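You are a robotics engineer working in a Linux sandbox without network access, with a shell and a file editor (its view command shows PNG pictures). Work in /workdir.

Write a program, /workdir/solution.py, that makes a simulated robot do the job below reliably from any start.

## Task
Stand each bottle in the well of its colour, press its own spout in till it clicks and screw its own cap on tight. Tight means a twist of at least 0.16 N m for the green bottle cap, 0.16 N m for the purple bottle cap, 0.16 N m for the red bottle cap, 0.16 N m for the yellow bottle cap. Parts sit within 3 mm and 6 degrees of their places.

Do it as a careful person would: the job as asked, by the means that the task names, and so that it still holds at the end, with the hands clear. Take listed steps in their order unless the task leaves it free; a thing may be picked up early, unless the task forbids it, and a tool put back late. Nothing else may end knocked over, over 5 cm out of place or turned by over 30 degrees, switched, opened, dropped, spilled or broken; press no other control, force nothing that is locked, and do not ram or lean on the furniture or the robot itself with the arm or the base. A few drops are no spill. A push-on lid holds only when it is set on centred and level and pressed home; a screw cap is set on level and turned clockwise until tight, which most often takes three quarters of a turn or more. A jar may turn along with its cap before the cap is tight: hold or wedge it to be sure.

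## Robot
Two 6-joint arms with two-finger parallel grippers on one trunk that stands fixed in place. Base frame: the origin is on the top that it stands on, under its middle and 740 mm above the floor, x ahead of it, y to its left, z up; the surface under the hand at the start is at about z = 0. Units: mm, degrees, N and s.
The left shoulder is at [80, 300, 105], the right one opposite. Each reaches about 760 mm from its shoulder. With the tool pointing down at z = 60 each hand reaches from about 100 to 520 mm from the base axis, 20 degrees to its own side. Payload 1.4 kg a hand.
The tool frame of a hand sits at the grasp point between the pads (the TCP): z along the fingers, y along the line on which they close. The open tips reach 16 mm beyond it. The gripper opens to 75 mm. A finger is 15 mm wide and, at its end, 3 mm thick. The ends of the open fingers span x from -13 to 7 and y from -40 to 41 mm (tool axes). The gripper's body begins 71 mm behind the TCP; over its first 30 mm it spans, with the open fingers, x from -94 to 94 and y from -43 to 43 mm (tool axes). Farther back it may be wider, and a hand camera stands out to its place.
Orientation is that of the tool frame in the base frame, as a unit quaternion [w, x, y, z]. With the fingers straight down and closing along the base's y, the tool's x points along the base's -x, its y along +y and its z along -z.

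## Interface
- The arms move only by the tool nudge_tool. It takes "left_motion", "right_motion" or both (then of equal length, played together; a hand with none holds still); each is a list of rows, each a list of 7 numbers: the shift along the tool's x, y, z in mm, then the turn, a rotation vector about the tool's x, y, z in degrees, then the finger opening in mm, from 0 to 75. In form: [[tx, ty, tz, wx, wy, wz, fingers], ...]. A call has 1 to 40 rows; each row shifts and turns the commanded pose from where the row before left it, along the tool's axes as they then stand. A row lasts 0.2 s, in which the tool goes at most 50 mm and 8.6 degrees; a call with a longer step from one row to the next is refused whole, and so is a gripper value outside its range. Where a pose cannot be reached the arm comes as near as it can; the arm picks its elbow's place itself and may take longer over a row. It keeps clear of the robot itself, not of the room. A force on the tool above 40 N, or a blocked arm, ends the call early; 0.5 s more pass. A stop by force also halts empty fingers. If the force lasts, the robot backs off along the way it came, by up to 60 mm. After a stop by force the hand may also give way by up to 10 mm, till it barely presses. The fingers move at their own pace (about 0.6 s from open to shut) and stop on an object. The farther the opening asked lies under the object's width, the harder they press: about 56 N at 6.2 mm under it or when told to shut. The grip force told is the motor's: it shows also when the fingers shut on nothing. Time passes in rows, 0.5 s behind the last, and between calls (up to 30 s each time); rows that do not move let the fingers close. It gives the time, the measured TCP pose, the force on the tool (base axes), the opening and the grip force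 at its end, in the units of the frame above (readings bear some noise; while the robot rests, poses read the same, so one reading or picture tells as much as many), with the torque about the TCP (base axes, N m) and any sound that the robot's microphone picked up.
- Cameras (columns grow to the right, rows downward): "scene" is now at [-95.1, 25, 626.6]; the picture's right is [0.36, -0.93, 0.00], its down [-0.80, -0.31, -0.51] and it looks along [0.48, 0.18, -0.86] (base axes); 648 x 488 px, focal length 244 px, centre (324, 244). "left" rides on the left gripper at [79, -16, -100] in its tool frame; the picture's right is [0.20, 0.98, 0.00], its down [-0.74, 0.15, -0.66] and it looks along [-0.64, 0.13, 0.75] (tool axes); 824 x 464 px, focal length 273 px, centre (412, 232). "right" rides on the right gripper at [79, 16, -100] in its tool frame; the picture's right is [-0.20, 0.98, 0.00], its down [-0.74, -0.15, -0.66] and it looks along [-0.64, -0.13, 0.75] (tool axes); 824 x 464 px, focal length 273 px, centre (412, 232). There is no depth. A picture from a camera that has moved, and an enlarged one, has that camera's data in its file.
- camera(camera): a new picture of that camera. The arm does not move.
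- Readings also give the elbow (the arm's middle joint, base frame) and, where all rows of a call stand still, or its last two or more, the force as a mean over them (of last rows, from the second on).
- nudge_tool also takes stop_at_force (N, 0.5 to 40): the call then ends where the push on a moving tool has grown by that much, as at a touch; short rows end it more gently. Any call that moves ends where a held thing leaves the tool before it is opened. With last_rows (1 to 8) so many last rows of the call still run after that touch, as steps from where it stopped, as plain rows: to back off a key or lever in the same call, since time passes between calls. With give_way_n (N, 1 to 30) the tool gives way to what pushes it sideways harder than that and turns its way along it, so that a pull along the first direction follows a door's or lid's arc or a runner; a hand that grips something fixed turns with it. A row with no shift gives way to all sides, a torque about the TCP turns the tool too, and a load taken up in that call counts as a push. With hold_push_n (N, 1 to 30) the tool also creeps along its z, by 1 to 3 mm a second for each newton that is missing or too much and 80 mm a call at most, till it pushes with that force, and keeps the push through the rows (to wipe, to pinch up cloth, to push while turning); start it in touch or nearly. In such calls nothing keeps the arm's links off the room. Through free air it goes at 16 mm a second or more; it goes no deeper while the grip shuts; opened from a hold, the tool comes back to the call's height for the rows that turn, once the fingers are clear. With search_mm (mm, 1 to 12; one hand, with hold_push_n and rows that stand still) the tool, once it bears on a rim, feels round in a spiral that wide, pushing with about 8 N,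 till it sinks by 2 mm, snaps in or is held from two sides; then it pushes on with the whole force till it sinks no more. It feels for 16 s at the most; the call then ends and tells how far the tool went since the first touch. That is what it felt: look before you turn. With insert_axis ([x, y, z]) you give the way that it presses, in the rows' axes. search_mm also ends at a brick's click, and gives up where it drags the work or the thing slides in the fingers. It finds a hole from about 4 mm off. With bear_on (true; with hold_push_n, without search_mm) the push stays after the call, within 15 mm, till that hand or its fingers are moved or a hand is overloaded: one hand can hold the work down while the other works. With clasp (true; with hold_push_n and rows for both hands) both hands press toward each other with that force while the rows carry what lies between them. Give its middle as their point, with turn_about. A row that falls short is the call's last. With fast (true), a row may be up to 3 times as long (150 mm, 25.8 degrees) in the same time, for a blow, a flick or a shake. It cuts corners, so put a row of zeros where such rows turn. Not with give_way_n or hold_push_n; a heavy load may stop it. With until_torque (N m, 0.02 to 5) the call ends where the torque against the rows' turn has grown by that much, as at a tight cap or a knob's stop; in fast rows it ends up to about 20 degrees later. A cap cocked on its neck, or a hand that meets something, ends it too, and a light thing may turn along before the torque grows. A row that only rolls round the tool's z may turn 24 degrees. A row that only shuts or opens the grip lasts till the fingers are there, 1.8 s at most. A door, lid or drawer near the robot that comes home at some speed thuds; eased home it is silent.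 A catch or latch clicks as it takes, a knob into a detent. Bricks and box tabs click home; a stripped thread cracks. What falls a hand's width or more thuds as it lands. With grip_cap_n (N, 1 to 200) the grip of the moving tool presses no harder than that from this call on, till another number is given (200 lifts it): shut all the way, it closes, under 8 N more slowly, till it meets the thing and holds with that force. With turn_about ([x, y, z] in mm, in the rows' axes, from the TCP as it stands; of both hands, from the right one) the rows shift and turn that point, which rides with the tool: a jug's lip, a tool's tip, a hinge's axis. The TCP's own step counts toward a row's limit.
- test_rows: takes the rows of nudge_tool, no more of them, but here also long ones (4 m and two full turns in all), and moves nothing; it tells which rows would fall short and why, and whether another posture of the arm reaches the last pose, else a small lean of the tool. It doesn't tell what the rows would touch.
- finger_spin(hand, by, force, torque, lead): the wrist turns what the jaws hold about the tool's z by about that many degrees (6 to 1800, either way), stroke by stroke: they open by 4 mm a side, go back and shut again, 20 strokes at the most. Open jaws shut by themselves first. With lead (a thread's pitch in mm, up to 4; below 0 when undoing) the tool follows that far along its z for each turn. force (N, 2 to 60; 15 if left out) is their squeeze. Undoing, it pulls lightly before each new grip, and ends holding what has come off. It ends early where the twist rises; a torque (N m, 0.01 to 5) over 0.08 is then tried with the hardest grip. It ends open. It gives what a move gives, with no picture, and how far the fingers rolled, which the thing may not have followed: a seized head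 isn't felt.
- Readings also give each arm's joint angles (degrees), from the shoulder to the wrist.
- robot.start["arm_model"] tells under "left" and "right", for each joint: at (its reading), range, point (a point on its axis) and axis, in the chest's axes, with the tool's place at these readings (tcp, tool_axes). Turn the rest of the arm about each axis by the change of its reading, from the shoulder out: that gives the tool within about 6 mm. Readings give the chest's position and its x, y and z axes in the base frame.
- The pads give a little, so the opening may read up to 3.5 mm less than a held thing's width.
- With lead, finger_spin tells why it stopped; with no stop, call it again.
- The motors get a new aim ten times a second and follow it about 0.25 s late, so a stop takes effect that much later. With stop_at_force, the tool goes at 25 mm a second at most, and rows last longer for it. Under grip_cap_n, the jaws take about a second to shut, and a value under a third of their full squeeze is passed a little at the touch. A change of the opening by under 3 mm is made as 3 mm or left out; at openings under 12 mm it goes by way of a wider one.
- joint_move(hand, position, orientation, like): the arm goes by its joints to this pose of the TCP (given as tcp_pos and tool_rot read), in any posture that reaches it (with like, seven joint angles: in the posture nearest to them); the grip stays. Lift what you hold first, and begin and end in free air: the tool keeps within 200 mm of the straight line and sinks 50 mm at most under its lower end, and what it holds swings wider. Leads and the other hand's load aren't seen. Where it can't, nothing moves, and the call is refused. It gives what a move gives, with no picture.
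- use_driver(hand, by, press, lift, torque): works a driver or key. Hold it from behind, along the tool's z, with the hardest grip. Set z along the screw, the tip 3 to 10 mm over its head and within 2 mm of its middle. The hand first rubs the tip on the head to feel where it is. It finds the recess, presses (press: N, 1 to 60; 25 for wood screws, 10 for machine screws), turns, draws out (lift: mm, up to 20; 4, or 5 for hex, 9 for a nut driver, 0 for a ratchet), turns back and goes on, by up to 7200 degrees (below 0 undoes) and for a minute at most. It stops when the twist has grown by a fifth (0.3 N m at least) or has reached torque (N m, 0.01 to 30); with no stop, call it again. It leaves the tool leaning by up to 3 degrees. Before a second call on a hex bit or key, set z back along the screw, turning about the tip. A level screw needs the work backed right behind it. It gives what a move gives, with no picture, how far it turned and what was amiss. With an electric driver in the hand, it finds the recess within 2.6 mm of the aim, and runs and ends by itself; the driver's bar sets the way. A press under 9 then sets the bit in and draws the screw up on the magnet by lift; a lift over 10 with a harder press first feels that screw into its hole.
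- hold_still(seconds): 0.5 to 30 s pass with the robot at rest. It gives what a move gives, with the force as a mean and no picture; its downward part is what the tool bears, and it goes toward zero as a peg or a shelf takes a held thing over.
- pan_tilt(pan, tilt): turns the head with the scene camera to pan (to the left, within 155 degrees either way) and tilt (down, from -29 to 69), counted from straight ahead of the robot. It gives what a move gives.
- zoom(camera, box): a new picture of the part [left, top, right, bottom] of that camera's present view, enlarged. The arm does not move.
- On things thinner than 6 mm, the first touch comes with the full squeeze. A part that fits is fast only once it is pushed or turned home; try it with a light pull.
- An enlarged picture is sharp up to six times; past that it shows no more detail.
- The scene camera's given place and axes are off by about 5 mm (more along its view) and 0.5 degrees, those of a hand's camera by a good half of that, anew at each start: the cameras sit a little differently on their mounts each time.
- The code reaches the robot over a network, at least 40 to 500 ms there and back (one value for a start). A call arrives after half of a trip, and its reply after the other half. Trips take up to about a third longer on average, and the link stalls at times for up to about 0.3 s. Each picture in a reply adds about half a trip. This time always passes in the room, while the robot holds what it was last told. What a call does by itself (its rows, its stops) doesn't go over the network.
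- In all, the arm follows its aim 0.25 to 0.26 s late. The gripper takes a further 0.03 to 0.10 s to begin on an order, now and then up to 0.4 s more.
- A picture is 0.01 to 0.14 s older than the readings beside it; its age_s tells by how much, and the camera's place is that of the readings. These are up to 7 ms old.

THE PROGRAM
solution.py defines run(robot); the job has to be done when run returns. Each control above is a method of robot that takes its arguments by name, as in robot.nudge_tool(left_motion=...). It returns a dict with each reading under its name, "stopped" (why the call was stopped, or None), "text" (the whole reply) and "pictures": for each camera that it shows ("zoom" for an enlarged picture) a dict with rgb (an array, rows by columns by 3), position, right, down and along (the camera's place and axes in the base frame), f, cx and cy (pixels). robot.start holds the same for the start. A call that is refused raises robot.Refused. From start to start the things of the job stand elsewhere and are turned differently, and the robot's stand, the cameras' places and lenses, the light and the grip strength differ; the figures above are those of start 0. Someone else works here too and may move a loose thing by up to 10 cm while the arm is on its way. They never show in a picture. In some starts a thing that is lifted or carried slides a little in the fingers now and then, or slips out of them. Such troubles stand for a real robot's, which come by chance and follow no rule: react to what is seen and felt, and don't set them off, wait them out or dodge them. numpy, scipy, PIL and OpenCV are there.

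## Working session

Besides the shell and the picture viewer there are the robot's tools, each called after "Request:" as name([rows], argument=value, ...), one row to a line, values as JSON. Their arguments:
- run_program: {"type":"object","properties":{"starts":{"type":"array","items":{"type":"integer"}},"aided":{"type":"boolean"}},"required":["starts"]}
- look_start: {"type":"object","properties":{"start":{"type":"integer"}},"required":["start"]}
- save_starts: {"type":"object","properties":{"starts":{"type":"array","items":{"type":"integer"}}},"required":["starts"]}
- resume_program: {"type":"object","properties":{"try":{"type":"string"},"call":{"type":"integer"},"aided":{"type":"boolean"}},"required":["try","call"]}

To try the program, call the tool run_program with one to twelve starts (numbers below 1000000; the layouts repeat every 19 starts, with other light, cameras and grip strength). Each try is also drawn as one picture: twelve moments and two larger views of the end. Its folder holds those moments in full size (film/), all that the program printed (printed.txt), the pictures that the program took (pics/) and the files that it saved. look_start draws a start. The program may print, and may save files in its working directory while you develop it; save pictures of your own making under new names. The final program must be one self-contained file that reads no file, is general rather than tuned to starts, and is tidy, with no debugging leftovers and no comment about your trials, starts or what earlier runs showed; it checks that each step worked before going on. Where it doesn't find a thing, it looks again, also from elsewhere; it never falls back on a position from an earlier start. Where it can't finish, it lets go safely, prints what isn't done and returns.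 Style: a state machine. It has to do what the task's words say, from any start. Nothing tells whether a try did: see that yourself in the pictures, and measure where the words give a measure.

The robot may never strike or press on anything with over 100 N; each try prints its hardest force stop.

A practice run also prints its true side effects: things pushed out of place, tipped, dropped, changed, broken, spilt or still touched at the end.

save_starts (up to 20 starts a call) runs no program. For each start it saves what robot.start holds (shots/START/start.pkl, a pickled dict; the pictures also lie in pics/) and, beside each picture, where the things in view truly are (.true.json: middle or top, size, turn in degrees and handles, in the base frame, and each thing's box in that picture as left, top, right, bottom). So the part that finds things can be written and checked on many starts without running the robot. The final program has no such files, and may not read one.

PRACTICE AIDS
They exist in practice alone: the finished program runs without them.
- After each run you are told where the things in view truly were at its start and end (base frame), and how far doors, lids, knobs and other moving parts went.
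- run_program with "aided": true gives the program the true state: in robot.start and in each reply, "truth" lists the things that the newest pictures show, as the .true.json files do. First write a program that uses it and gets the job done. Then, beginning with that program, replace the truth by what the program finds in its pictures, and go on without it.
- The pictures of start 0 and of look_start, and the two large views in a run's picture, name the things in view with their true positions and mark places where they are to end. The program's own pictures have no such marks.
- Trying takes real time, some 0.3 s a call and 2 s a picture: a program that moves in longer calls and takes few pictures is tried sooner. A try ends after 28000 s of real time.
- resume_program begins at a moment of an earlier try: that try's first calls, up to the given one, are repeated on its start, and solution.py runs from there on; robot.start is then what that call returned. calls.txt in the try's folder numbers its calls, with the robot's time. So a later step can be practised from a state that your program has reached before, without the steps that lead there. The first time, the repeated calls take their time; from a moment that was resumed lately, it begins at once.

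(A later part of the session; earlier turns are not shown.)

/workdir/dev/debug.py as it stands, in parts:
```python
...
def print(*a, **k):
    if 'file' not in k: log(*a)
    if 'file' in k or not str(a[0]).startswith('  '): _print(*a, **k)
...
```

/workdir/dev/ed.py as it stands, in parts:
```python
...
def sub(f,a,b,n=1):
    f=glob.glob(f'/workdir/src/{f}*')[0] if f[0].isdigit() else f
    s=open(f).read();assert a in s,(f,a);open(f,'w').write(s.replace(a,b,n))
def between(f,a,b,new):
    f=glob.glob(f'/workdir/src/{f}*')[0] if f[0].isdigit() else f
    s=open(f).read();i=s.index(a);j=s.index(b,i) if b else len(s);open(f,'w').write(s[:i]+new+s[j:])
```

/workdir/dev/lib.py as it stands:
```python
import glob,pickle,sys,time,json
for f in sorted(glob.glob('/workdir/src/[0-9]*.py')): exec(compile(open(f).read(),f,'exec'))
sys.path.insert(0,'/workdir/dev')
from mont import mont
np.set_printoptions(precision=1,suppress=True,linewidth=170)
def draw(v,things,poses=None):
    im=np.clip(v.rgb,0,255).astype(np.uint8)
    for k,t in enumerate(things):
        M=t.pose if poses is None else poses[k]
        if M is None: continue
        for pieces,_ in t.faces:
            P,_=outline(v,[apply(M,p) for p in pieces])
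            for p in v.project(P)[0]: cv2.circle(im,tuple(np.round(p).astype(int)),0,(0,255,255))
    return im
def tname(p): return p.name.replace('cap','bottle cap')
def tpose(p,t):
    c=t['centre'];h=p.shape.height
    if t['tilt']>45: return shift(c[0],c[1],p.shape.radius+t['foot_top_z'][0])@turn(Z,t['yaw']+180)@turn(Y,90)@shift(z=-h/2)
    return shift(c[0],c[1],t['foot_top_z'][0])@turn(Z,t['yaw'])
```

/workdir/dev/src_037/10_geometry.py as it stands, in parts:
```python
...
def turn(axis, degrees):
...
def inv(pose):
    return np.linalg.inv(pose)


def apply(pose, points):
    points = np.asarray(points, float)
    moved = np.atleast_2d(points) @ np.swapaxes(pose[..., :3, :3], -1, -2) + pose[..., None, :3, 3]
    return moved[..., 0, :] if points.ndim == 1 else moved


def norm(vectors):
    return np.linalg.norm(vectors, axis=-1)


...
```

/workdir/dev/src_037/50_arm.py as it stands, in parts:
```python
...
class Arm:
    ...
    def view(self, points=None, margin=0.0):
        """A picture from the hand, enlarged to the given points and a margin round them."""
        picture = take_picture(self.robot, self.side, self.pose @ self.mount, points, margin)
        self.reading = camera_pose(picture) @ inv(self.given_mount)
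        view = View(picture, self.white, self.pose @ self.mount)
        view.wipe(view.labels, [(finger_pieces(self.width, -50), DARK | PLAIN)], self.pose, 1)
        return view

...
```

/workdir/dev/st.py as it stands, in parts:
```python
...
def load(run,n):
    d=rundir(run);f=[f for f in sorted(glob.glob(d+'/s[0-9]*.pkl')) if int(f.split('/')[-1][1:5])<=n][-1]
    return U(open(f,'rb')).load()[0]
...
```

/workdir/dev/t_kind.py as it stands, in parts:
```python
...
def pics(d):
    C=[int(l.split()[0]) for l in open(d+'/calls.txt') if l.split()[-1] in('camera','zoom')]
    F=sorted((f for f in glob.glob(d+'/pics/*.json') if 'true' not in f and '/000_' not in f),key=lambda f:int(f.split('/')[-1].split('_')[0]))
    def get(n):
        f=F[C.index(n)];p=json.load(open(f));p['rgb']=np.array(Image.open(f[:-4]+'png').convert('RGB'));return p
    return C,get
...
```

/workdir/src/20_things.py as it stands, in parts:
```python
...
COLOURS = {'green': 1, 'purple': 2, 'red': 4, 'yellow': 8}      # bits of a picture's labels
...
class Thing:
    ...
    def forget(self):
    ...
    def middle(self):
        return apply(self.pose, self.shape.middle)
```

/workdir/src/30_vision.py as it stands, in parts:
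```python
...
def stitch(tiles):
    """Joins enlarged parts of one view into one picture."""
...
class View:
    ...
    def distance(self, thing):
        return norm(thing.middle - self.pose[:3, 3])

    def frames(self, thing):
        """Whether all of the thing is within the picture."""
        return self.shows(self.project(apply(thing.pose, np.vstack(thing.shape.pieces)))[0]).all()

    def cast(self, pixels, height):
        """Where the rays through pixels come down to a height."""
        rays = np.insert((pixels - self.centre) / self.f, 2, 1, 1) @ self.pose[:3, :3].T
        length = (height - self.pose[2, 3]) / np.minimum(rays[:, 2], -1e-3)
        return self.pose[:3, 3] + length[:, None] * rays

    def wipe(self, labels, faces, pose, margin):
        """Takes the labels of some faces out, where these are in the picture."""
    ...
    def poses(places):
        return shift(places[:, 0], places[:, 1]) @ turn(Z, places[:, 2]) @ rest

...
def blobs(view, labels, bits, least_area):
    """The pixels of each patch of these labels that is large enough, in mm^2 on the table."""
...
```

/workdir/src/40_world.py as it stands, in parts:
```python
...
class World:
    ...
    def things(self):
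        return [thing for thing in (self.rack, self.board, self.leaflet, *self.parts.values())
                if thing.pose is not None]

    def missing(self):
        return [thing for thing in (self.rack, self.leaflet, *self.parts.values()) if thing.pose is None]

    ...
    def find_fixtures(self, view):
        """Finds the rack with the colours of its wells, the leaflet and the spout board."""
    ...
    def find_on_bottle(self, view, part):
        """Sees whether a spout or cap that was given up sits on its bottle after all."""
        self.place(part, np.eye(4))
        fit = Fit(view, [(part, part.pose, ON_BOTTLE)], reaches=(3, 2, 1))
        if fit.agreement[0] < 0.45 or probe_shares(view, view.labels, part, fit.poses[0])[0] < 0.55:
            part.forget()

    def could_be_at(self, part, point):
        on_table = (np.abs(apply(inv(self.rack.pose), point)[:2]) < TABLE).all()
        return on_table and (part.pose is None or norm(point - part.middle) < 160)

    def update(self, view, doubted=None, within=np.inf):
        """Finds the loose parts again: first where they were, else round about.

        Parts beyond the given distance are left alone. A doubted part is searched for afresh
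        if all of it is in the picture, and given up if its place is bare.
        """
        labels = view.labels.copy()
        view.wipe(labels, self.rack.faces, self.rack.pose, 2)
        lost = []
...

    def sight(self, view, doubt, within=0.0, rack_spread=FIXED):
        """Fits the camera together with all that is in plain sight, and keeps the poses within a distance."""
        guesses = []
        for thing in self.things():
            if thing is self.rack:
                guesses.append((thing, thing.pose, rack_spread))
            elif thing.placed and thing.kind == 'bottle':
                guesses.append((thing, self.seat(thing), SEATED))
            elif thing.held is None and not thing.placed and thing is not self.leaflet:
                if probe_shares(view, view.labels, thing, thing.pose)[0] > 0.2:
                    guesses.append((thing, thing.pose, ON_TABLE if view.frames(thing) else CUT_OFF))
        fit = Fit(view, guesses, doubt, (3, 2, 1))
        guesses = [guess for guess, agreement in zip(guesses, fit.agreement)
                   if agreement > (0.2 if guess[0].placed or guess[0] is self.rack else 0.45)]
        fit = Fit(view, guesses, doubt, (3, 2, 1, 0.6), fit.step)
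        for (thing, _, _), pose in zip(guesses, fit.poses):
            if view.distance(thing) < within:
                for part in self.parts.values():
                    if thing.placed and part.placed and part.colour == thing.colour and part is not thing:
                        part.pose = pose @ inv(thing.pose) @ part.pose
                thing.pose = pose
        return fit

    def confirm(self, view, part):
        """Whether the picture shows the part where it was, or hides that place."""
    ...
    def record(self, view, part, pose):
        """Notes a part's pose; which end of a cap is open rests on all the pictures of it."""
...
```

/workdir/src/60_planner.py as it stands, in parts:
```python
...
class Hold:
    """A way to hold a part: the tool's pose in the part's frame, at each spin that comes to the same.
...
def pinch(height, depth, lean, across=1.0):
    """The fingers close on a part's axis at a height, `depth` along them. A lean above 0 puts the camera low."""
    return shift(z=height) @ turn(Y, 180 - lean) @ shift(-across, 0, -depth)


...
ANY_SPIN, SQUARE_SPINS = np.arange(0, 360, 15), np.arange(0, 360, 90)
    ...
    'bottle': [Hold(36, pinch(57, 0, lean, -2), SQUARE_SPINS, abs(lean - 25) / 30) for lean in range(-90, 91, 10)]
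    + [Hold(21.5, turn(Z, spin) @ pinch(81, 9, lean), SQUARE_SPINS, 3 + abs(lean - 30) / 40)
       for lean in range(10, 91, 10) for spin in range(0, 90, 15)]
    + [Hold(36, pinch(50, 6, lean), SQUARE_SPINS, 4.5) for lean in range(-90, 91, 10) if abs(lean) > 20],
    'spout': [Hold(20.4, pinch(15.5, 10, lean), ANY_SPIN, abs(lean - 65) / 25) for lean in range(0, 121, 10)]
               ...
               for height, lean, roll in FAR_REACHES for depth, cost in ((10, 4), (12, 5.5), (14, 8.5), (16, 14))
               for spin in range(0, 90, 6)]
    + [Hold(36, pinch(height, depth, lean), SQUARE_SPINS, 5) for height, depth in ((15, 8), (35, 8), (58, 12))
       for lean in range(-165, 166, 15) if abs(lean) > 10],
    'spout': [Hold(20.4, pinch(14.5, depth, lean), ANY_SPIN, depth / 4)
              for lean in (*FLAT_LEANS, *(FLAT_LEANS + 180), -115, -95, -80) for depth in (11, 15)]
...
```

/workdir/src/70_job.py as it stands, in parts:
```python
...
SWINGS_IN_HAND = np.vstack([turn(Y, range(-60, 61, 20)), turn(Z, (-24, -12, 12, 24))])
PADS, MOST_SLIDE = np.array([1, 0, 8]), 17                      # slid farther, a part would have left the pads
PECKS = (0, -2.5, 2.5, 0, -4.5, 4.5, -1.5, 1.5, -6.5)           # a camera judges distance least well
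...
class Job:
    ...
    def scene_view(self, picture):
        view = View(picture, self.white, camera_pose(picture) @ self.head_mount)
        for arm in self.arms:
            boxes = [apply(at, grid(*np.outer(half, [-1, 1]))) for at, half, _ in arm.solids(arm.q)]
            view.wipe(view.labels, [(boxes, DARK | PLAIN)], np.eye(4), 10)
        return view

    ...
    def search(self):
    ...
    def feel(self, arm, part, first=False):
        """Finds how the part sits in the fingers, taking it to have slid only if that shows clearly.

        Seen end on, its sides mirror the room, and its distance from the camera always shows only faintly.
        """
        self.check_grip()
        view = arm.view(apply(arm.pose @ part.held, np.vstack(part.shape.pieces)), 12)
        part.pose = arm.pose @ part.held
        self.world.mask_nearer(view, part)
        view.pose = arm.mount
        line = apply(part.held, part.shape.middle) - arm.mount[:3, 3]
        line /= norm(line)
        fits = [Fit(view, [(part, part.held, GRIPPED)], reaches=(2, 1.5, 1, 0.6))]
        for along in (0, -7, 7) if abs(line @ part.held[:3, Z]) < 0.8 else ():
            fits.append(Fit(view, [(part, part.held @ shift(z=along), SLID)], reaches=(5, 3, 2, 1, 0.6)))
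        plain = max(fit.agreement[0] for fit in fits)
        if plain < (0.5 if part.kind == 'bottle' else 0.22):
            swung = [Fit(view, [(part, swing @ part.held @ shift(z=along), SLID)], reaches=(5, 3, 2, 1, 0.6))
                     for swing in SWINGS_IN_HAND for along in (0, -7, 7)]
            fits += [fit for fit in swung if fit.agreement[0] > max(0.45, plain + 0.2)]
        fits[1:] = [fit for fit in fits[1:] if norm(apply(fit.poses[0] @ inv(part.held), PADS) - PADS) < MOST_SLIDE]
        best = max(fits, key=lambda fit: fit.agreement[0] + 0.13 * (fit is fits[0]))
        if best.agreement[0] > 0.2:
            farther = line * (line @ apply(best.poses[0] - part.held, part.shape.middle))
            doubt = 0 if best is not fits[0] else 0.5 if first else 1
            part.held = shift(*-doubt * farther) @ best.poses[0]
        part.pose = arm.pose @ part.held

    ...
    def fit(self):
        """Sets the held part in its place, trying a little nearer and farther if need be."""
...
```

```bash
cd /workdir && cat src/30_vision*
```

```text
# ---------------------------------------------------------------- vision

EDGE_NOISE = 0.2                # of an outline, per stretch of EDGE_STRETCH
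EDGE_STRETCH = 8.0
EDGE_CONTRAST = 8.0             # the least step in colour across an edge
FIXED = np.full(6, 1e-3)        # spreads of a pose: three shifts, three turns
ON_TABLE = np.array([20, 20, 0.1, 0.1, 0.1, 20])
CUT_OFF = np.array([20, 20, 0.1, 0.1, 0.1, 0.5])                # seen in part, its turn doesn't show well
SEATED = np.array([0.7, 0.7, 0.2, 0.3, 0.3, 1.5])
ON_BOTTLE = np.array([1, 1, 5, 1, 1, 1e-3])
LEVEL = np.array([20, 20, 1e-3, 1e-3, 1e-3, 20])


def white_of(rgb):
    """The colour cast of a picture, from its bright grey parts."""
    pixels = rgb[::3, ::3].reshape(-1, 3).astype(np.float32) + 1
    high, low = pixels.max(1), pixels.min(1)
    grey = (high > 0.75 * np.percentile(high, 90)) & (high - low < 0.25 * high) & (high < 250)
    if grey.sum() < 100:
        return np.ones(3)
    return np.median(pixels[grey] / pixels[grey].mean(1, keepdims=True), 0)


def camera_pose(picture):
    axes = np.column_stack([picture['right'], picture['down'], picture['along']])
    return make_pose(Rotation.from_matrix(axes), picture['position'])


def stitch(tiles):
    """Joins enlarged parts of one view into one picture."""
    cx, cy = (max(tile[key] for tile in tiles) for key in ('cx', 'cy'))
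    corners = [(round(cy - tile['cy']), round(cx - tile['cx'])) for tile in tiles]
    height, width = tiles[0]['rgb'].shape[:2]
    rgb = np.zeros((*(np.max(corners, 0) + (height, width)), 3), np.uint8)
    for (top, left), tile in zip(corners, tiles):
        rgb[top:top + height, left:left + width] = tile['rgb']
    return dict(tiles[0], rgb=rgb, cx=cx, cy=cy)


def sample(image, pixels, how=cv2.INTER_LINEAR):
    pixels = pixels.astype(np.float32)
    return cv2.remap(image, pixels[..., 0], pixels[..., 1], how, borderMode=cv2.BORDER_REPLICATE)


class View:
    """A picture with its camera's pose and a colour label for each pixel."""

    def __init__(self, picture, white, pose):
        self.pose, self.f = pose, picture['f']
        self.centre = np.array([picture['cx'], picture['cy']]) - 0.5
        self.size = np.array(picture['rgb'].shape[1::-1])
        self.rgb = cv2.GaussianBlur(picture['rgb'] / np.float32(white), (0, 0), 0.7)
        hue, saturation, value = cv2.split(cv2.cvtColor(self.rgb, cv2.COLOR_RGB2HSV))
        self.labels = np.where(value < 0.45 * np.percentile(value[::4, ::4], 80), DARK, PLAIN).astype(np.uint8)
        for bits, low, high, least in ((WOOD, 18, 40, 0.27), (1, 85, 135, 0.27), (2, 250, 330, 0.18),
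                                       (4, 335, 370, 0.22), (8, 35.5, 55, 0.45)):
            self.labels[((hue - low) % 360 < high - low) & (saturation > least)
                        & (saturation * value > 12)] = bits

    def project(self, points):
        """Pixels and depths of points."""
        local = apply(inv(self.pose), points)
        depth = np.maximum(local[..., 2], 1e-3)
        return self.centre + self.f * local[..., :2] / depth[..., None], depth

    def in_front(self, piece):
        """The vertices of that part of a convex piece which is in front of the lens."""
        depth = apply(inv(self.pose), piece)[:, Z] - 10
        front, behind = np.flatnonzero(depth > 0), np.flatnonzero(depth <= 0)
        shares = depth[front, None] / (depth[front, None] - depth[behind])
        cuts = piece[front, None] + shares[..., None] * (piece[behind] - piece[front, None])
        return np.vstack([piece[front], cuts.reshape(-1, 3)])

    def shows(self, pixels, border=0):
        return ((pixels >= border) & (pixels < self.size - 1 - border)).all(-1)

    def distance(self, thing):
        return norm(thing.middle - self.pose[:3, 3])

    def frames(self, thing):
        """Whether all of the thing is within the picture."""
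        return self.shows(self.project(apply(thing.pose, np.vstack(thing.shape.pieces)))[0]).all()

    def cast(self, pixels, height):
        """Where the rays through pixels come down to a height."""
        rays = np.insert((pixels - self.centre) / self.f, 2, 1, 1) @ self.pose[:3, :3].T
        length = (height - self.pose[2, 3]) / np.minimum(rays[:, 2], -1e-3)
        return self.pose[:3, 3] + length[:, None] * rays

    def wipe(self, labels, faces, pose, margin):
        """Takes the labels of some faces out, where these are in the picture."""
        for pieces, bits in faces:
            for piece in pieces:
                pixels, depth = self.project(self.in_front(apply(pose, piece)))
                if len(pixels):
                    hull = cv2.convexHull(np.round(pixels).astype(np.int32))
                    mask = np.zeros_like(labels)
                    cv2.fillConvexPoly(mask, hull, bits)
                    cv2.polylines(mask, [hull], True, bits, 1 + min(99, int(2 * margin * self.f / depth.mean())))
                    labels &= ~mask


def probe_counts(view, labels, thing, poses):
    """For each pose, how many probes fall on their labels, on bare background, and in sight at all."""
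    table = thing.shape.probes
    wanted = np.where(table[:, 6] > 0, table[:, 6], thing.bits).astype(np.uint8)
    pixels, _ = view.project(apply(poses, table[:, :3]))
    eye = apply(inv(poses), view.pose[:3, 3])
    facing = (eye @ table[:, 3:6].T - (table[:, :3] * table[:, 3:6]).sum(1)) / norm(eye)[:, None]
    weights = np.where(table[:, 3:6].any(1), np.maximum(facing - 0.1, 0), 1)
    seen = sample(labels, pixels, cv2.INTER_NEAREST) * view.shows(pixels)
    met = seen & wanted > 0
    return (weights * met).sum(-1), (weights * (~met & (seen == PLAIN))).sum(-1), weights.sum(-1) + 1e-6


def probe_shares(view, labels, thing, pose):
    (met,), (bare,), (total,) = probe_counts(view, labels, thing, pose[None])
    return met / total, bare / total


def likely_poses(view, labels, thing, rest, pixels, tries, least):
    """Slides and turns the thing, resting as given, to the few places that suit this patch best."""
    table = thing.shape.probes
    anchors = table[table[:, 6] < PLAIN, :3]
    yaw = RNG.uniform(0, 360, tries)
    anchor = apply(turn(Z, yaw) @ rest, RNG.choice(anchors, (tries, 1)))[:, 0]
    places = np.column_stack([(view.cast(RNG.choice(pixels, tries), anchor[:, 2]) - anchor)[:, :2], yaw])

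    def poses(places):
        return shift(places[:, 0], places[:, 1]) @ turn(Z, places[:, 2]) @ rest

    def score(places):
        met, bare, total = probe_counts(view, labels, thing, poses(places))
        return (met - bare / 2) / (np.percentile(total, 90) + 1e-6)

    size = np.ptp(anchors, axis=0).max()
    scores = score(places)
    sector = (yaw // 45).astype(int)
    places = places[[np.where(sector == i, scores, -9).argmax() for i in range(8)]]
    for scale in (1, 0.7, 0.5, 0.35, 0.25):
        steps = RNG.normal(size=(len(places), 60, 3)) * [size**0.5, size**0.5, 110 / size**0.5] * scale * 0.7
        steps[:, 0] = 0
        tried = places[:, None] + steps
        scores = score(tried.reshape(-1, 3)).reshape(len(places), -1)
        places = tried[np.arange(len(places)), scores.argmax(1)]
    scores = scores.max(1)
    return [poses(places)[i] for i in np.argsort(-scores)[:4] if scores[i] > max(least, scores.max() - 0.15)]


def likely_step(view, things, covariance):
    """The step of the camera, within its doubt, that brings the things' probes onto their labels."""
    root, best = np.linalg.cholesky(covariance), np.zeros(6)
    for scale in (1.3, 0.6, 0.4, 0.25, 0.15):
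        tried = best + scale * RNG.normal(size=(800, 6))
        moves = inv(nudged(np.eye(4), tried @ root.T, view.pose[:3, 3]))
        costs = 0.15 * norm(tried)**2
        for thing in things:
            met, bare, _ = probe_counts(view, view.labels, thing, moves @ thing.pose)
            costs += (bare - met) * (0.3 if thing.colour else 1)
        best = tried[np.argsort(costs)[:6]].mean(0)
    return root @ best


def blobs(view, labels, bits, least_area):
    """The pixels of each patch of these labels that is large enough, in mm^2 on the table."""
    count, index, stats, middles = cv2.connectedComponentsWithStats((labels & bits > 0).astype(np.uint8))
    spots = view.cast(np.nan_to_num(middles), 15)
    area = stats[:, 4] * (view.project(spots)[1] / view.f)**2
    for i in 1 + np.flatnonzero(((area > least_area) & (stats[:, 4] > 20) & (norm(spots) < 1200))[1:]):
        left, top, width, height = stats[i, :4]
        yield np.argwhere(index[top:top + height, left:left + width] == i)[:, ::-1] + [left, top]


def covered(view, thing, pose, pixels):
    """The share of these pixels that the thing would cover."""
    mask = np.full_like(view.labels, thing.bits)
    view.wipe(mask, thing.faces, pose, 1)
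    return (mask[pixels[:, 1], pixels[:, 0]] == 0).mean()


def outline(view, pieces, blinds=()):
    """Points on the outline of convex pieces, with the outward direction in the picture."""
    hulls = []
    for piece in [*pieces, *blinds]:
        piece = view.in_front(piece)
        if len(piece):
            pixels = view.project(piece)[0]
            order = cv2.convexHull(pixels.astype(np.float32), returnPoints=False).ravel()
            sides = np.roll(pixels[order], -1, 0) - pixels[order]
            hulls.append((piece[order], pixels[order], sides[:, ::-1] * [1, -1] / (norm(sides)[:, None] + 1e-9)))
    points, normals = [np.zeros((0, 3))], [np.zeros((0, 2))]
    for corners, _, outward in hulls[:max(0, len(hulls) - len(blinds))]:
        sides = np.roll(corners, -1, 0) - corners
        ends = np.cumsum(norm(sides))
        along = np.arange(0.5, ends[-1], 1.0)
        i = np.searchsorted(ends, along)
        on = corners[i] + sides[i] * (1 - (ends[i] - along) / norm(sides)[i])[:, None]
        pixels = view.project(on)[0]
        free = view.shows(pixels, 4)
        for other, other_pixels, other_outward in hulls:
            if other is not corners:
                free &= ((pixels + outward[i]) @ other_outward.T - (other_pixels * other_outward).sum(1)).max(1) > 0.5
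        points.append(on[free])
        normals.append(outward[i][free])
    return np.vstack(points), np.vstack(normals)


def find_edges(view, bits, pixels, normals, reach):
    """How far out along each normal the labels end, in pixels; NaN where no clear edge is near."""
    rows = np.arange(len(pixels))
    steps = np.arange(-np.ceil(reach) - 2, np.ceil(reach) + 3)
    labels = sample(view.labels, pixels[:, None] + steps[:, None] * normals[:, None], cv2.INTER_NEAREST)
    inside = labels & bits > 0
    ends = inside[:, :-3] & inside[:, 1:-2] & ~inside[:, 2:-1] & ~inside[:, 3:] & (labels[:, 3:] > 0)
    nearest = np.where(ends, np.abs(steps[1:-2] + 0.5), np.inf).argmin(1)
    coarse = steps[nearest + 1] + 0.5
    fine = np.arange(-3.5, 3.6, 0.5)
    line = pixels[:, None] + (coarse[:, None] + fine)[..., None] * normals[:, None]
    colours = sum(sample(view.rgb, line + aside * normals[:, None, ::-1] * [1, -1]) for aside in (-1, 0, 1))
    slope = norm(colours[:, 2:] - colours[:, :-2])
    peak = slope[:, 1:-1].argmax(1) + 1
    before, top, after = (slope[rows, peak + i] for i in (-1, 0, 1))
    vertex = np.clip(0.5 * (before - after) / np.minimum(before - 2 * top + after, -1e-6), -1, 1)
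    clear = ends[rows, nearest] & (norm(colours[:, 0] - colours[:, -1]) > 3 * EDGE_CONTRAST)
    return np.where(clear, coarse + fine[peak + 1] + 0.5 * vertex, np.nan)


def outline_misses(view, thing, pose, reach):
    """Outline points, the way outward at each, the gap to the edge, and whether nothing hides it."""
    found = [np.zeros((0, 8))]
    for pieces, bits in thing.faces:
        points, normals = outline(view, [apply(pose, piece) for piece in pieces],
                                  [apply(pose, piece) for piece in thing.blinds])
        if len(points):
            pixels, depth = view.project(points)
            gaps = find_edges(view, bits, pixels, normals, 1 + reach * view.f / np.median(depth))
            lean = -(normals * (pixels - view.centre)).sum(1) / view.f
            ways = np.column_stack([normals, lean]) @ view.pose[:3, :3].T
            within = sample(view.labels, (pixels - 2 * normals)[None], cv2.INTER_NEAREST)[0]
            found.append(np.column_stack([points, ways, gaps * depth / view.f, within & (bits | PLAIN) > 0]))
    found = np.vstack(found)
    return found[:, :3], found[:, 3:6], found[:, 6], found[:, 7]


class Fit:
    """Moves a camera and things, each within its spread, till outlines lie on the picture's edges.

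    `poses` and `agreement` (the share of the outline that was met) follow the order of
    `guesses`, which are (thing, pose, spread); `step` and `covariance` are the camera's.
    """

    def __init__(self, view, guesses, camera_covariance=np.diag(FIXED**2), reaches=(5, 3, 2, 1, 1),
                 first=np.zeros(6)):
        start = view.pose
        self.poses = [pose for _, pose, _ in guesses]
        pivots = [start[:3, 3]] + [apply(pose, thing.shape.middle) for thing, pose, _ in guesses]
        prior = np.diag(np.concatenate([np.zeros(6)] + [spread**-2.0 for _, _, spread in guesses]))
        prior[:6, :6] = inv(camera_covariance)
        steps = np.append(first, np.zeros(len(prior) - 6))
        view.pose = nudged(start, first, pivots[0])
        for reach in reaches:
            rows, gaps, self.agreement = [np.zeros((0, len(prior)))], [[]], []
            for i, (thing, _, _) in enumerate(guesses, 1):
                points, ways, gap, in_sight = outline_misses(view, thing, self.poses[i - 1], reach)
                row = np.zeros((len(gap), len(prior)))
                for k, sign in ((0, -1), (i, 1)):
                    lever = points - pivots[k] - steps[6 * k:6 * k + 3]
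                    row[:, 6 * k:6 * k + 6] = sign * np.hstack([ways, np.radians(np.cross(lever, ways))])
                slack = 0.5 + 0.5 * view.project(pivots[i])[1] / view.f
                self.agreement.append(np.nansum(np.exp(-0.5 * (gap / slack)**2)) / max((0.5 + 0.5 * in_sight).sum(), 50))
                rows.append(row[np.isfinite(gap)])
                gaps.append(gap[np.isfinite(gap)])
            rows, gaps, change = np.vstack(rows), np.concatenate(gaps), np.zeros(len(prior))
            for tolerance in reach * np.array([1, 0.5, 0.3, 0.3]):
                weights = 1 / (1 + ((gaps - rows @ change) / tolerance)**2)**2
                weights /= EDGE_STRETCH * max(EDGE_NOISE, reach / 8)**2
                information = prior + rows.T @ (weights[:, None] * rows)
                change = np.linalg.solve(information, rows.T @ (weights * gaps) - prior @ steps)
            steps += change
            view.pose, *self.poses = (nudged(pose, step, pivot) for pose, step, pivot in zip(
                [start] + [pose for _, pose, _ in guesses], steps.reshape(-1, 6), pivots))
        self.step, self.covariance = steps[:6], inv(information)[:6, :6]
        self.camera, view.pose = view.pose, start


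def rib_contrast(view, cap, pose):
    """Above 0 if the cap's ribs are at the end that this pose takes for the open one."""
    eye = apply(inv(pose), view.pose[:3, 3])
    angle = np.arctan2(eye[1], eye[0]) + np.radians(np.arange(-51, 52, 1.5))
    roughness = []
    for heights in (np.arange(3, 19), np.arange(26, 42)):
        points = np.column_stack([np.tile(16 * np.cos(angle), 16), np.tile(16 * np.sin(angle), 16),
                                  np.repeat(heights, len(angle))])
        pixels = view.project(apply(pose, points))[0].reshape(16, -1, 2)
        own = (sample(view.labels, pixels, cv2.INTER_NEAREST) == cap.bits) & view.shows(pixels)
        lines = sample(view.rgb, pixels).sum(2).reshape(2, 8, -1).mean(1)
        own = own.reshape(2, 8, -1).all(1)
        bends = np.abs(lines[:, :-8] - 2 * lines[:, 4:-4] + lines[:, 8:])[own[:, :-8] & own[:, 4:-4] & own[:, 8:]]
        if len(bends) < 30:
            return 0.0
        roughness.append(np.percentile(bends, 60) + 1)
    return np.log(roughness[0] / roughness[1])


def take_picture(robot, camera, pose, points=None, margin=0.0):
    """A camera's whole picture, or the part that shows the points with a margin, enlarged."""
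    if points is None:
        return robot.camera(camera=camera)['pictures'][camera]
    whole = robot.start['pictures'][camera]
    size = np.array(whole['rgb'].shape[1::-1])
    local = apply(inv(pose), np.atleast_2d(points))
    depth = np.maximum(local[:, 2:], 30)
    low, high = (np.clip(size / 2 + whole['f'] * (local[:, :2] + way) / depth, 0, size) for way in (-margin, margin))
    low, high = low.min(0), high.max(0)
    half = size / 2 * np.clip(((high - low) / size).max(), 1 / 6, 1)
    middle = np.clip((low + high) / 2, half, size - half)
    return robot.zoom(camera=camera, box=[round(edge) for edge in (*(middle - half), *(middle + half))])['pictures']['zoom']
```

```bash
cd /workdir && ls dev shots | head -120 && cat dev/t_kind.py && cat dev/ed.py && cat dev/st.py && cat dev/show.sh
```

```text
dev:
ba.pkl
ba.py
c0.py
collect.py
debug.py
ed.py
err.py
err2.py
g0.py
g1.py
k0.py
kin.py
l0.py
lib.py
mont.py
p1.py
p2.py
p3.py
pairs.py
show.sh
sol_023.py
sol_030.py
src_023
src_029
src_030
src_037
st.py
synth.py
t_b.py
t_cap.py
t_far.py
t_far10.py
t_far2.py
t_far3.py
t_far4.py
t_far5.py
t_far6.py
t_far7.py
t_far8.py
t_far9.py
t_feel.py
t_feel2.py
t_feel3.py
t_feelv.py
t_kind.py
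t_look.py
t_lying.py
t_map.py
t_mount.py
t_neck.py
t_occ.py
t_plan.py
t_plan2.py
t_plan3.py
t_press.py
t_reach.py
t_seq.py
t_skew.py
t_survey.py
t_tilt.py
t_way.py
t_way2.py
vis.py
x1.py
x_cap.py
x_drop.py
x_far.py
x_grid.py
x_screw.py
x_search.py
x_touch.py

shots:
0
1
10
11
12
13
14
15
16
17
18
2
23
3
4
42
5
6
61
7
8
80
9
99
exec(open('dev/st.py').read())
def pics(d):
    C=[int(l.split()[0]) for l in open(d+'/calls.txt') if l.split()[-1] in('camera','zoom')]
    F=sorted((f for f in glob.glob(d+'/pics/*.json') if 'true' not in f and '/000_' not in f),key=lambda f:int(f.split('/')[-1].split('_')[0]))
    def get(n):
        f=F[C.index(n)];p=json.load(open(f));p['rgb']=np.array(Image.open(f[:-4]+'png').convert('RGB'));return p
    return C,get
def marks(w,v,only=None):
    labels=v.labels.copy();v.wipe(labels,w.rack.faces,w.rack.pose,2);un=labels.copy();v.wipe(un,w.leaflet.faces,w.leaflet.pose,3);out=[]
    for c in only or COLOURS:
        for px in blobs(v,un,COLOURS[c],80):
            at=v.cast(px,20).mean(0)
            if not (np.abs(apply(inv(w.rack.pose),at)[:2])<TABLE).all(): continue
            m=[w.search(v,labels,Thing(k,c),px)[0] for k in('bottle','cap','spout')]
            if max(m)>0.9: out.append((c[0],at[:2].round(),np.round(m,2)))
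    return out
if __name__=='__main__' and sys.argv[0].endswith('t_kind.py'):
  np.set_printoptions(precision=2)
  for d in sorted(glob.glob(f'runs/{sys.argv[1]}*')):
    C,get=pics(d);job=load(d[5:],12);job.head_mount=np.eye(4)
    v=job.scene_view(stitch([get(n) for n in C[:9]]))
    print(d[5:],' '.join(f'{c}{m}' for c,at,m in marks(job.world,v) if np.sort(m)[1]>0.9 or max(m)<1.3),flush=True)
import glob
def sub(f,a,b,n=1):
    f=glob.glob(f'/workdir/src/{f}*')[0] if f[0].isdigit() else f
    s=open(f).read();assert a in s,(f,a);open(f,'w').write(s.replace(a,b,n))
def between(f,a,b,new):
    f=glob.glob(f'/workdir/src/{f}*')[0] if f[0].isdigit() else f
    s=open(f).read();i=s.index(a);j=s.index(b,i) if b else len(s);open(f,'w').write(s[:i]+new+s[j:])
exec(open('dev/lib.py').read())
from PIL import Image
class Rob:
    start=None
class U(pickle.Unpickler):
    def persistent_load(s,i): return Rob() if i=='R' else globals()[i[1]]
def rundir(run): return glob.glob(f'runs/{run}*')[0]
def load(run,n):
    d=rundir(run);f=[f for f in sorted(glob.glob(d+'/s[0-9]*.pkl')) if int(f.split('/')[-1][1:5])<=n][-1]
    return U(open(f,'rb')).load()[0]
def picture(run,n):
    d=rundir(run);C=[int(l.split()[0]) for l in open(d+'/calls.txt') if l.split()[-1] in('camera','zoom')]
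    F=sorted((f for f in glob.glob(d+'/pics/*.json') if 'true' not in f and '/000_' not in f),key=lambda f:int(f.split('/')[-1].split('_')[0]))
    f=F[C.index(n)];p=json.load(open(f));p['rgb']=np.array(Image.open(f[:-4]+'png').convert('RGB'));return p
def trace(run): return pickle.load(open(rundir(run)+'/trace.pkl','rb'))
def handview(arm,p):
    arm.reading=camera_pose(p)@inv(arm.given_mount);v=View(p,arm.white,arm.pose@arm.mount)
    v.wipe(v.labels,[(finger_pieces(arm.width,-50),DARK|PLAIN)],arm.pose,1);return v
def who(sp,q,op):
    arm=sp.arm;fr=arm.frames(q[None]);hand=hand_spheres(arm.sign,op)
    if sp.load is not None:
        p=skin(sp.load.shape);hand=np.vstack([hand,np.column_stack([apply(sp.load.held,p[:,:3]),p[:,3]])])
    sph=(*LINK_SPHERES,hand);C=np.concatenate([apply(f,g[:,:3]) for f,g in zip(fr,sph)],1);R=np.vstack(sph)[:,3]
    S=sp.solids
    for s in S:
        sp.solids=[s];d=sp.distances(C,R)[0]
        if d.min()<12: print('    solid',s[0][:3,3],np.array(s[1]),'gap',d.min().round(1),'sphere',np.vstack(sph)[d.argmin()])
    sp.solids=S;print('   q',q,'clear',np.ravel(sp.clearances(q[None],op)),'gaps',sp.gaps(q[None],op))
#!/bin/bash
# show.sh RUNPREFIX : condensed logs
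for d in /workdir/runs/$1*; do echo "#### $d"; grep -v -E "\] fit |== (carry|choose|fit|grasp)|twist|step |SOUND heard snap|\]   (in|home|inspect|press) |^\[11\] found|held thing|until|torque" $d/log.txt | cut -c1-${2:-170}; done
```

```bash
cd /workdir && cp -r src dev/src_045 && cat > /tmp/e1.py <<'EOF'
exec(open('/workdir/dev/ed.py').read())
between('40','    def update(self, view, doubted','    def sight(self', '''    def seek(self, view, labels, part):
        """The best mark and pose for a part among the patches that nothing else explains."""
        unexplained = labels.copy()
        if self.leaflet.pose is not None:
            view.wipe(unexplained, self.leaflet.faces, self.leaflet.pose, 3)
        found = [self.search(view, labels, part, pixels)
                 for pixels in blobs(view, unexplained, part.bits, part.shape.radius * part.shape.height / 4)
                 if self.could_be_at(part, view.cast(pixels, part.shape.height / 2).mean(0))]
        mark, pose = max(found, key=lambda hit: hit[0], default=(0, None))
        return (mark, pose) if mark > 0.9 and self.could_be_at(part, apply(pose, part.shape.middle)) else (0, None)

    def share_out(self, view, labels, rivals):
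        """Gives the patches of one colour to these parts, the best match first. Returns those that get none."""
        while rivals:
            hits = {part: self.seek(view, labels, part) for part in rivals}
            winner = max(rivals, key=lambda part: hits[part][0])
            if hits[winner][1] is None:
                break
            self.record(view, winner, hits[winner][1])
            view.wipe(labels, winner.faces, winner.pose, 2)
            rivals = [part for part in rivals if part is not winner]
            for part in rivals:
                if part.pose is not None and norm(part.middle - winner.middle) < 15 + abs(part.middle - winner.middle)[Z]:
                    part.forget()
        return rivals

    def update(self, view, doubted=None, within=np.inf):
        """Finds the loose parts again: first where they were, else round about.

        Parts beyond the given distance are left alone. A doubted part is searched for afresh if all of it is
        in the picture, and given up if its place is bare. So is, from nearer by, one that a missing part resembles.
        """
        labels = view.labels.copy()
        view.wipe(labels, self.rack.faces, self.rack.pose, 2)
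        lost, short = [], {thing.colour for thing in self.missing()}
        for part in self.parts.values():
            if part.pose is None and part.tries and part.kind != 'bottle' and self.parts['bottle', part.colour].placed:
                self.find_on_bottle(view, part)
            if part.pose is None:
                lost.append(part)
            elif part.placed:
                view.wipe(labels, part.faces, part.pose, 2)
            elif view.frames(part) and (part is doubted or part.colour in short and view.distance(part) < part.seen_from):
                lost.append(part)
            elif view.distance(part) > within or self.confirm(view, part):
                view.wipe(labels, part.faces, part.pose, 2)
            else:
                lost.append(part)
        for colour in COLOURS:
            unfound = self.share_out(view, labels, [part for part in lost if part.colour == colour])
            if doubted in unfound and doubted.pose is not None and not self.confirm(view, doubted):
                doubted.forget()

''')
sub('70','''PADS, MOST_SLIDE = np.array([1, 0, 8]), 17                      # slid farther, a part would have left the pads''',
 '''PADS = np.array([1, 0, 8])                                      # where the fingers bear on a part
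MOST_SLIDE = {'bottle': 30, 'spout': 17, 'cap': 17}             # slid farther, a part would have left the pads''')
sub('70','''        fits[1:] = [fit for fit in fits[1:] if norm(apply(fit.poses[0] @ inv(part.held), PADS) - PADS) < MOST_SLIDE]''',
'''        fits[1:] = [fit for fit in fits[1:]
                    if norm(apply(fit.poses[0] @ inv(part.held), PADS) - PADS) < MOST_SLIDE[part.kind]]''')
sub('60','''    + [Hold(21.5, turn(Z, spin) @ pinch(81, 9, lean), SQUARE_SPINS, 3 + abs(lean - 30) / 40)
       for lean in range(10, 91, 10) for spin in range(0, 90, 15)]
''','')
sub('60','''               for spin in range(0, 90, 6)]
''','''               for spin in range(0, 90, 6)]
    + [Hold(21.5, turn(Z, spin) @ pinch(81, 9, lean), SQUARE_SPINS, 3 + abs(lean - 30) / 40)
       for lean in range(10, 91, 10) for spin in range(0, 90, 15)]
''')
EOF
python /tmp/e1.py && python build.py && cat dev/t_seq.py && cat dev/t_survey.py && cat dev/lib.py && cat build.py
```

```text
exec(open('dev/t_plan.py').read().split("if __name__")[0])
for s in map(int,sys.argv[1:]):
    t0=time.time();w,arms=world(s);pl=Planner(w,arms);out=[]
    for a in arms: a.calibrated=True;a.parking=pl.parking(a)
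    for _ in range(30):
        parts=w.due()
        if not parts: break
        m=pl.choose(parts)
        if not m: out.append('STUCK '+','.join(p.name for p in parts));break
        p,a=m.part,m.arm;p.tries+=1
        nominal=m.tool@inv(m.hold.tools[0]);sk=np.degrees(np.arccos(np.clip(nominal[:3,2]@p.pose[:3,2],-1,1)))
        far=np.vstack([a.joints(raised(m.tool,np.array([90,75,60]),b)) for b in(.5,1,1.5)])
        ok=(pl.space(a).gaps(far,OPEN)>10)&(far[:,2]>STRETCHED);sees=ok&a.sees(far,p.middle)
        tag=f'{p.colour[0]}{p.kind[0]}{a.side[0].upper()}{m.cost:.0f}'+('s' if m.goal is not None else '')+('k' if sk>1 else '')+('' if sees.any() else '?' if ok.any() else '!')
        if not sees.any(): tag+=str(len(lookouts(pl.space(a),[p.middle],35,12000,20)))
        if a.sign*a.joints(m.tool)[0]<-INWARD: tag+='IN'
        if m.goal is not None: p.pose=m.goal
        else:
            w.place(p,np.eye(4));p.done=True
            if p.kind!='bottle':
                f=(pl.pressing if p.kind=='spout' else pl.screwing)(p)
                if not f: tag+='NOFINISH'
                p.pose=p.pose@shift(z=ENDS_AT[p.kind]-RESTS_AT[p.kind])
        out.append(tag)
    print(s,f'{time.time()-t0:.0f}s',' '.join(out),flush=True)
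exec(open('dev/lib.py').read())
ims=[]
for s in map(int,sys.argv[1:]):
    t0=time.time();d=pickle.load(open(f'data/m{s}.pkl','rb'));p=stitch(d['tiles']);v=View(p,white_of(d['full']['rgb']),camera_pose(p))
    w=World();w.find_fixtures(v);w.update(v);out=[];E=[];ev=[]
    for p in w.parts.values():
        t=d['truth'].get(tname(p))
        if p.pose is None: out.append(p.name+(' MISSING' if t else ' hidden'));continue
        if not t: out.append(p.name+' EXTRA');continue
        M=tpose(p,t);e=p.middle-apply(M,p.shape.middle);E.append(e)
        a=np.degrees(np.arccos(np.clip(M[:3,2]@p.pose[:3,2],-1,1)))
        if p.kind=='bottle': a=max(a,abs((np.degrees(np.arctan2(p.pose[1,0],p.pose[0,0]))-t['yaw']+45)%90-45))
        if p.kind=='cap': ev.append(p.evidence*(1 if a<90 else -1))
        if (norm(e)>25 or a>7) and not(p.kind=='cap' and a>173): out.append(f'{p.name} {e} {a:.0f}')
    print(s,round(time.time()-t0,1),list(w.wells)==list(COLOURS),np.mean(E,0)[:2],np.std(E,0)[:2],np.array(ev),out)
    im=draw(v,w.things());c=v.project(np.array([p.middle for p in w.parts.values() if p.pose is not None]))[0];a=(c.min(0)-70).clip(0).astype(int);b=(c.max(0)+70).astype(int);ims.append(im[a[1]:b[1],a[0]:b[0]])
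mont(ims[:3],3,w=640)
import glob,pickle,sys,time,json
for f in sorted(glob.glob('/workdir/src/[0-9]*.py')): exec(compile(open(f).read(),f,'exec'))
sys.path.insert(0,'/workdir/dev')
from mont import mont
np.set_printoptions(precision=1,suppress=True,linewidth=170)
def draw(v,things,poses=None):
    im=np.clip(v.rgb,0,255).astype(np.uint8)
    for k,t in enumerate(things):
        M=t.pose if poses is None else poses[k]
        if M is None: continue
        for pieces,_ in t.faces:
            P,_=outline(v,[apply(M,p) for p in pieces])
            for p in v.project(P)[0]: cv2.circle(im,tuple(np.round(p).astype(int)),0,(0,255,255))
    return im
def tname(p): return p.name.replace('cap','bottle cap')
def tpose(p,t):
    c=t['centre'];h=p.shape.height
    if t['tilt']>45: return shift(c[0],c[1],p.shape.radius+t['foot_top_z'][0])@turn(Z,t['yaw']+180)@turn(Y,90)@shift(z=-h/2)
    return shift(c[0],c[1],t['foot_top_z'][0])@turn(Z,t['yaw'])
"""build.py final | build.py [--stop EXPR] [--resume RUN CALL] [--first STATE] [--extra FILE] [--quiet]"""
import sys,glob,base64,zlib,json,argparse
ap=argparse.ArgumentParser();ap.add_argument('mode',nargs='?');ap.add_argument('--stop',default='False');ap.add_argument('--resume',nargs=2);ap.add_argument('--first');ap.add_argument('--extra');ap.add_argument('--quiet',action='store_true');a=ap.parse_args()
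s=''.join(open(f).read() for f in sorted(glob.glob('/workdir/src/[0-9]*.py')))
if a.mode=='final': s=''.join(l for l in s.splitlines(True) if not l.lstrip().startswith("print('  "))
else:
    R=C=None
    if a.resume:
        d=glob.glob(f'/workdir/runs/{a.resume[0]}*')[0];f=sorted(glob.glob(f'{d}/s{int(a.resume[1]):04d}_*.pkl'));print(f);f=([g for g in f if a.first and a.first in g] or f)[0];R=base64.b64encode(zlib.compress(open(f,'rb').read())).decode()
        st=d.split('start')[-1]
        d0=[x for x in sorted(glob.glob(f'/workdir/runs/*_start{st}')) if glob.glob(x+'/pics/000_scene.json')][0]
        C={k:((488,648,3) if k=='scene' else (464,824,3),json.load(open(f'{d0}/pics/000_{k}.json'))['f']) for k in('scene','left','right')}
    s+=open('/workdir/dev/debug.py').read()+f'\nDEBUG={not a.quiet}\nRESUME={R!r}\nCAMS={C!r}\nFIRST={a.first!r}\nSTOP=lambda job,state:({a.stop})\n'
    if a.extra: s+=open(a.extra).read()
open('/workdir/solution.py','w').write(s);compile(s,'s','exec')
```

```bash
cd /workdir && cat > /tmp/e2.py <<'EOF'
exec(open('/workdir/dev/ed.py').read())
sub('40',"norm(part.middle - winner.middle) < 15 + abs(part.middle - winner.middle)[Z]","norm((part.middle - winner.middle)[:2]) < 20")
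between('40','    def update(self, view, doubted','    def sight(self', '''    def update(self, view, doubted=None, within=np.inf):
        """Finds the loose parts again: first where they were, else round about.

        Parts beyond the given distance are left alone. A doubted part is searched for afresh if all of it is
        in the picture, and given up if its place is bare. A missing part casts doubt on the others of its colour.
        """
        labels = view.labels.copy()
        view.wipe(labels, self.rack.faces, self.rack.pose, 2)
        short = {thing.colour for thing in self.missing()}
        doubts = [doubted] + [part for part in self.things() if part.colour and part.colour in short and not part.placed
                              and view.distance(part) < min(within, 0.8 * part.seen_from)]
        lost = []
        for part in self.parts.values():
            if part.pose is None and part.tries and part.kind != 'bottle' and self.parts['bottle', part.colour].placed:
                self.find_on_bottle(view, part)
            if part.pose is None or part in doubts and view.frames(part):
                lost.append(part)
            elif part.placed or view.distance(part) > within or self.confirm(view, part):
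                view.wipe(labels, part.faces, part.pose, 2)
            else:
                lost.append(part)
        for colour in COLOURS:
            for part in self.share_out(view, labels, [part for part in lost if part.colour == colour]):
                if part in doubts and part.pose is not None and not self.confirm(view, part):
                    part.forget()

''')
EOF
python /tmp/e2.py && python build.py && cat > dev/t_first.py <<'EOF'
exec(open('dev/t_kind.py').read().split("def marks")[0])
for d in sorted(glob.glob(f'runs/{sys.argv[1]}*')):
    t0=time.time();C,get=pics(d);job=load(d[5:],12);job.head_mount=np.eye(4);old=job.world
    v=job.scene_view(stitch([get(n) for n in C[:9]]));w=World();w.find_fixtures(v);w.update(v);out=[]
    for k,p in w.parts.items():
        o=old.parts[k]
        if (p.pose is None)!=(o.pose is None): out.append(f'{p.name} now {None if p.pose is None else p.middle.round()} was {None if o.pose is None else o.middle.round()}')
        elif p.pose is not None and norm(p.middle-o.middle)>12: out.append(f'{p.name} now {p.middle.round()} was {o.middle.round()}')
    print(d[5:],round(time.time()-t0),[p.name for p in w.missing()],out,flush=True)
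EOF
python dev/t_first.py 045; (timeout 500 python dev/t_seq.py 4 7 9 11)
```

```text
045_start140 10 [] ['red bottle now [655. 194.  44.] was [642. 190.  44.]', 'yellow bottle now [794. 378.  44.] was [782. 373.  44.]']
045_start141 8 [] []
045_start142 9 [] []
045_start143 8 [] []
045_start144 8 [] ['purple bottle now [783. 230.  44.] was [795. 233.  44.]']
045_start145 7 [] ['green bottle now [597. 171.  44.] was [619. 177.  44.]', 'purple bottle now [622. 239.  44.] was [645. 246.  44.]', 'yellow bottle now [513. 417.  44.] was [532. 429.  44.]', 'green cap now [433. -21.  16.] was [448. -21.  16.]', 'yellow cap now [396. -79.  16.] was [409. -80.  16.]']
045_start146 8 [] []
045_start147 7 [] []
045_start148 8 [] []
045_start149 7 ['green bottle', 'purple bottle', 'yellow bottle', 'red spout'] ['yellow bottle now None was [ 70. 151.  18.]', 'yellow cap now [ 66. 123.  16.] was None']
045_start150 8 [] ['green bottle now [585. 386.  44.] was [600. 398.  44.]', 'red bottle now [420. 330.  44.] was [429. 341.  44.]']
045_start151 9 [] []
4 13s rbL2 gbL2 pbL3 ybL14s?133 ybR2 psR4 gsL5 rsL9!580 ysL8s ysR4 ycR3 pcL3 gcL7k rcL7
7 12s pbL2 gbL2 rbL3 ybL8s?198 ybR2 rsR4 psR6 ysL8 gsL9s gsL4 rcL3 gcL5 pcR6k ycR8k!596
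9 13s gbL2 ybL2 rbL3 pbL4 psL4 ysL11 gsR9s gsL4 rsL8s rsL4 ycR4 rcR4 gcL3 pcL6!996
11 15s ybL2 rbL2 gbL3 pbL8s?141 pbL2 psR5 ysL5 gsL5 rsL8s rsR4 rcR3 gcL3 ycL3 pcL7s pcL2
```

```bash
cd /workdir && (timeout 560 python dev/t_seq.py 0 1 2 3 5 6 8 10 12 13 14 15 16 17 18 > /tmp/a.txt 2>&1 &) ; timeout 560 python dev/t_lying.py 0 38 > /tmp/b.txt 2>&1; cat /tmp/a.txt; cut -c1-150 /tmp/b.txt | tail -40
```

```text
0 30s pcL6s rbR2 pbL2 gbL3 ybL7 ysR4 rsL7!610 gsR10s gsL5 psL12sk psL4 pcR3 ycR3 rcL3 gcL4
1 54s ysL18s rbL2 pbL2 ybL2 gbL3 ysR4 psL6!619 gsR8 rsL17k gcL2 rcR3 ycR3 pcL11!388
2 29s gbL2 pbR2 rbR3 ybR3 gsR7 ysR7 psR8 rsR12s rsL5 gcR8 pcR14k rcR11s rcR3 ycR14s ycR3
3 31s pbL2 rbL2 gbL2 ybL5 ysR4 rsR5 gsL14sk gsL4 psL8s psL4 pcR3 ycL4 gcL5 rcL5
5 29s pbR2 gbR2 ybL2 rbL2 psR5 rsL5 gsR24s gsR5 ysR9s ysL5 rcR4 ycR4 gcL5 pcR5
6 9s rbL2 ybL2 pbL2 gbL2 ysR5 psR5 rsL8 gsL11k!452 gcL5 pcR5 rcR6 ycR6
8 46s psR9s gbR2 pbL2 rbR2 ybR4 psL4 ysL8k gsL11s gsL4 rsR10s rsL5 gcR4 ycR5 pcR6k rcR10s rcL3
10 18s ybL2 rbL2 gbL2 pbL3 psL5 rsL8 ysL9 gsL8s gsL4 rcR3 ycR3 gcL3 pcR9s pcL3
12 13s ybL2 rbL2 gbL2 pbL3 psR4 gsR5 ysL5 rsL7 ycR4 rcR5 pcL7 gcR6s gcL2
13 19s rbL2 ybL2 gbL2 pbL3 psL5 ysL9k!511 gsL10k!820 rsR12s rsL4 gcL2 pcR3 rcR3 ycR5
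14 40s pbL2 rbL2 ybR2 gbL4!41 rsR5 gsR7 psR8 ysR8s ysR4 pcR3 gcR17sk gcR3 rcR9s rcR2 ycR8s ycL2
15 78s gbL2 pbL2 rbL2 ybL3 psR4 gsR5 rsL8s rsL5 ysL17sk ysL5 pcR4 rcR5 ycR9k!573 gcR14sk!5 gcL2
0 0 green [584. 478.] -97 10s pcL7l pbL2 GBL4 ybL7
1 1 green [607. 300.] 119 50s ysL18s rbL2 pbL2 ybL2 GBL5
2 2 red [ 348. -382.] -42 5s gbL2 pbR2 RBR6
3 3 yellow [639. 240.] 155 15s pbL2 rbL2 gbL2 YBL10
4 4 red [306. 350.] 63 1s RBL6
5 5 green [478. 120.] 84 2s GBL4
6 6 yellow [395. 270.] -115 2s rbL2 pbL2 YBR7
7 7 yellow [718. 345.] -2 2s YBL13L YBL5
8 8 green [312. 104.] 93 2s GBL5
9 9 green [572. 404.] -50 8s rbL3 pbL4 GBL12L GBL4
10 10 red [481.  48.] 52 6s ybL2 gbL2 pbL3 RBR11L RBL3
11 11 purple [657. 217.] 25 3s rbL2 gbL3 PBL19L PBL8
12 12 green [635. 232.] -119 3s GBL10S GBL2
13 13 green [549. 145.] -67 7s GBL12L GBL4
14 14 yellow [489. -65.] 82 10s pbR2 rbR2 YBL8S YBR2
15 15 purple [434. 277.] -101 23s PBL11L PBL4
16 16 green [216. 642.] -45 16s gsL18s ybL2 rbL3 GBL6
17 17 green [536. 304.] 30 5s rbL2 pbL2 ybL2 GBL11L GBL4
18 18 red [404. 264.] 69 11s ybL2 pbL3 RBL4
19 0 purple [622. 239.] -166 12s pcL6l rbR2 gbL3 PBL12S PBL2
20 1 red [452. 316.] 2 85s RBL34L RBL32L RBL32L RBR7S RBL2
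21 2 yellow [ 236. -294.] -118 2s rbR3 YBR4
22 3 purple [518. 152.] 67 16s rbL2 gbL2 ybL5 PBR11L PBL4
23 4 yellow [821. 402.] 78 7s gbL2 pbL3 gsL7l STUCK yellow bottle
24 5 purple [296. 151.] -45 6s ybL2 gbL2 PBR16
25 6 purple [464. 102.] -145 6s rbL2 ybL2 gbL2 PBL13L PBL4
26 7 red [695. 229.] -132 9s pbL2 gbL2 RBL8 ybL8sn ybL2
27 8 purple [ 255. -122.] 72 7s PBL10L PBR4
28 9 green [498. 376.] 64 4s GBL9L GBL4
29 10 green [580. 329.] 142 3s pbL3 GBL7S GBL2
30 11 purple [668. 310.] 39 3s ybL2 rbL2 PBL16L PBL7
31 12 purple [674. 208.] -6 4s ybL2 rbL2 gbL3 PBL12L PBL4
32 13 yellow [426. 265.] -118 8s gbL2 pbL3 YBL13
33 14 red [135. -26.] -71 4s ybR2 RBR12
34 15 green [618. 274.] -43 25s GBL12L GBL4
35 16 green [193. 580.] -151 10s GBL10
36 17 purple [343. 232.] -123 2s ybL2 rbL2 PBL5
37 18 red [466. 319.] -108 14s ybL2 RBL11L RBL4
37 38
```

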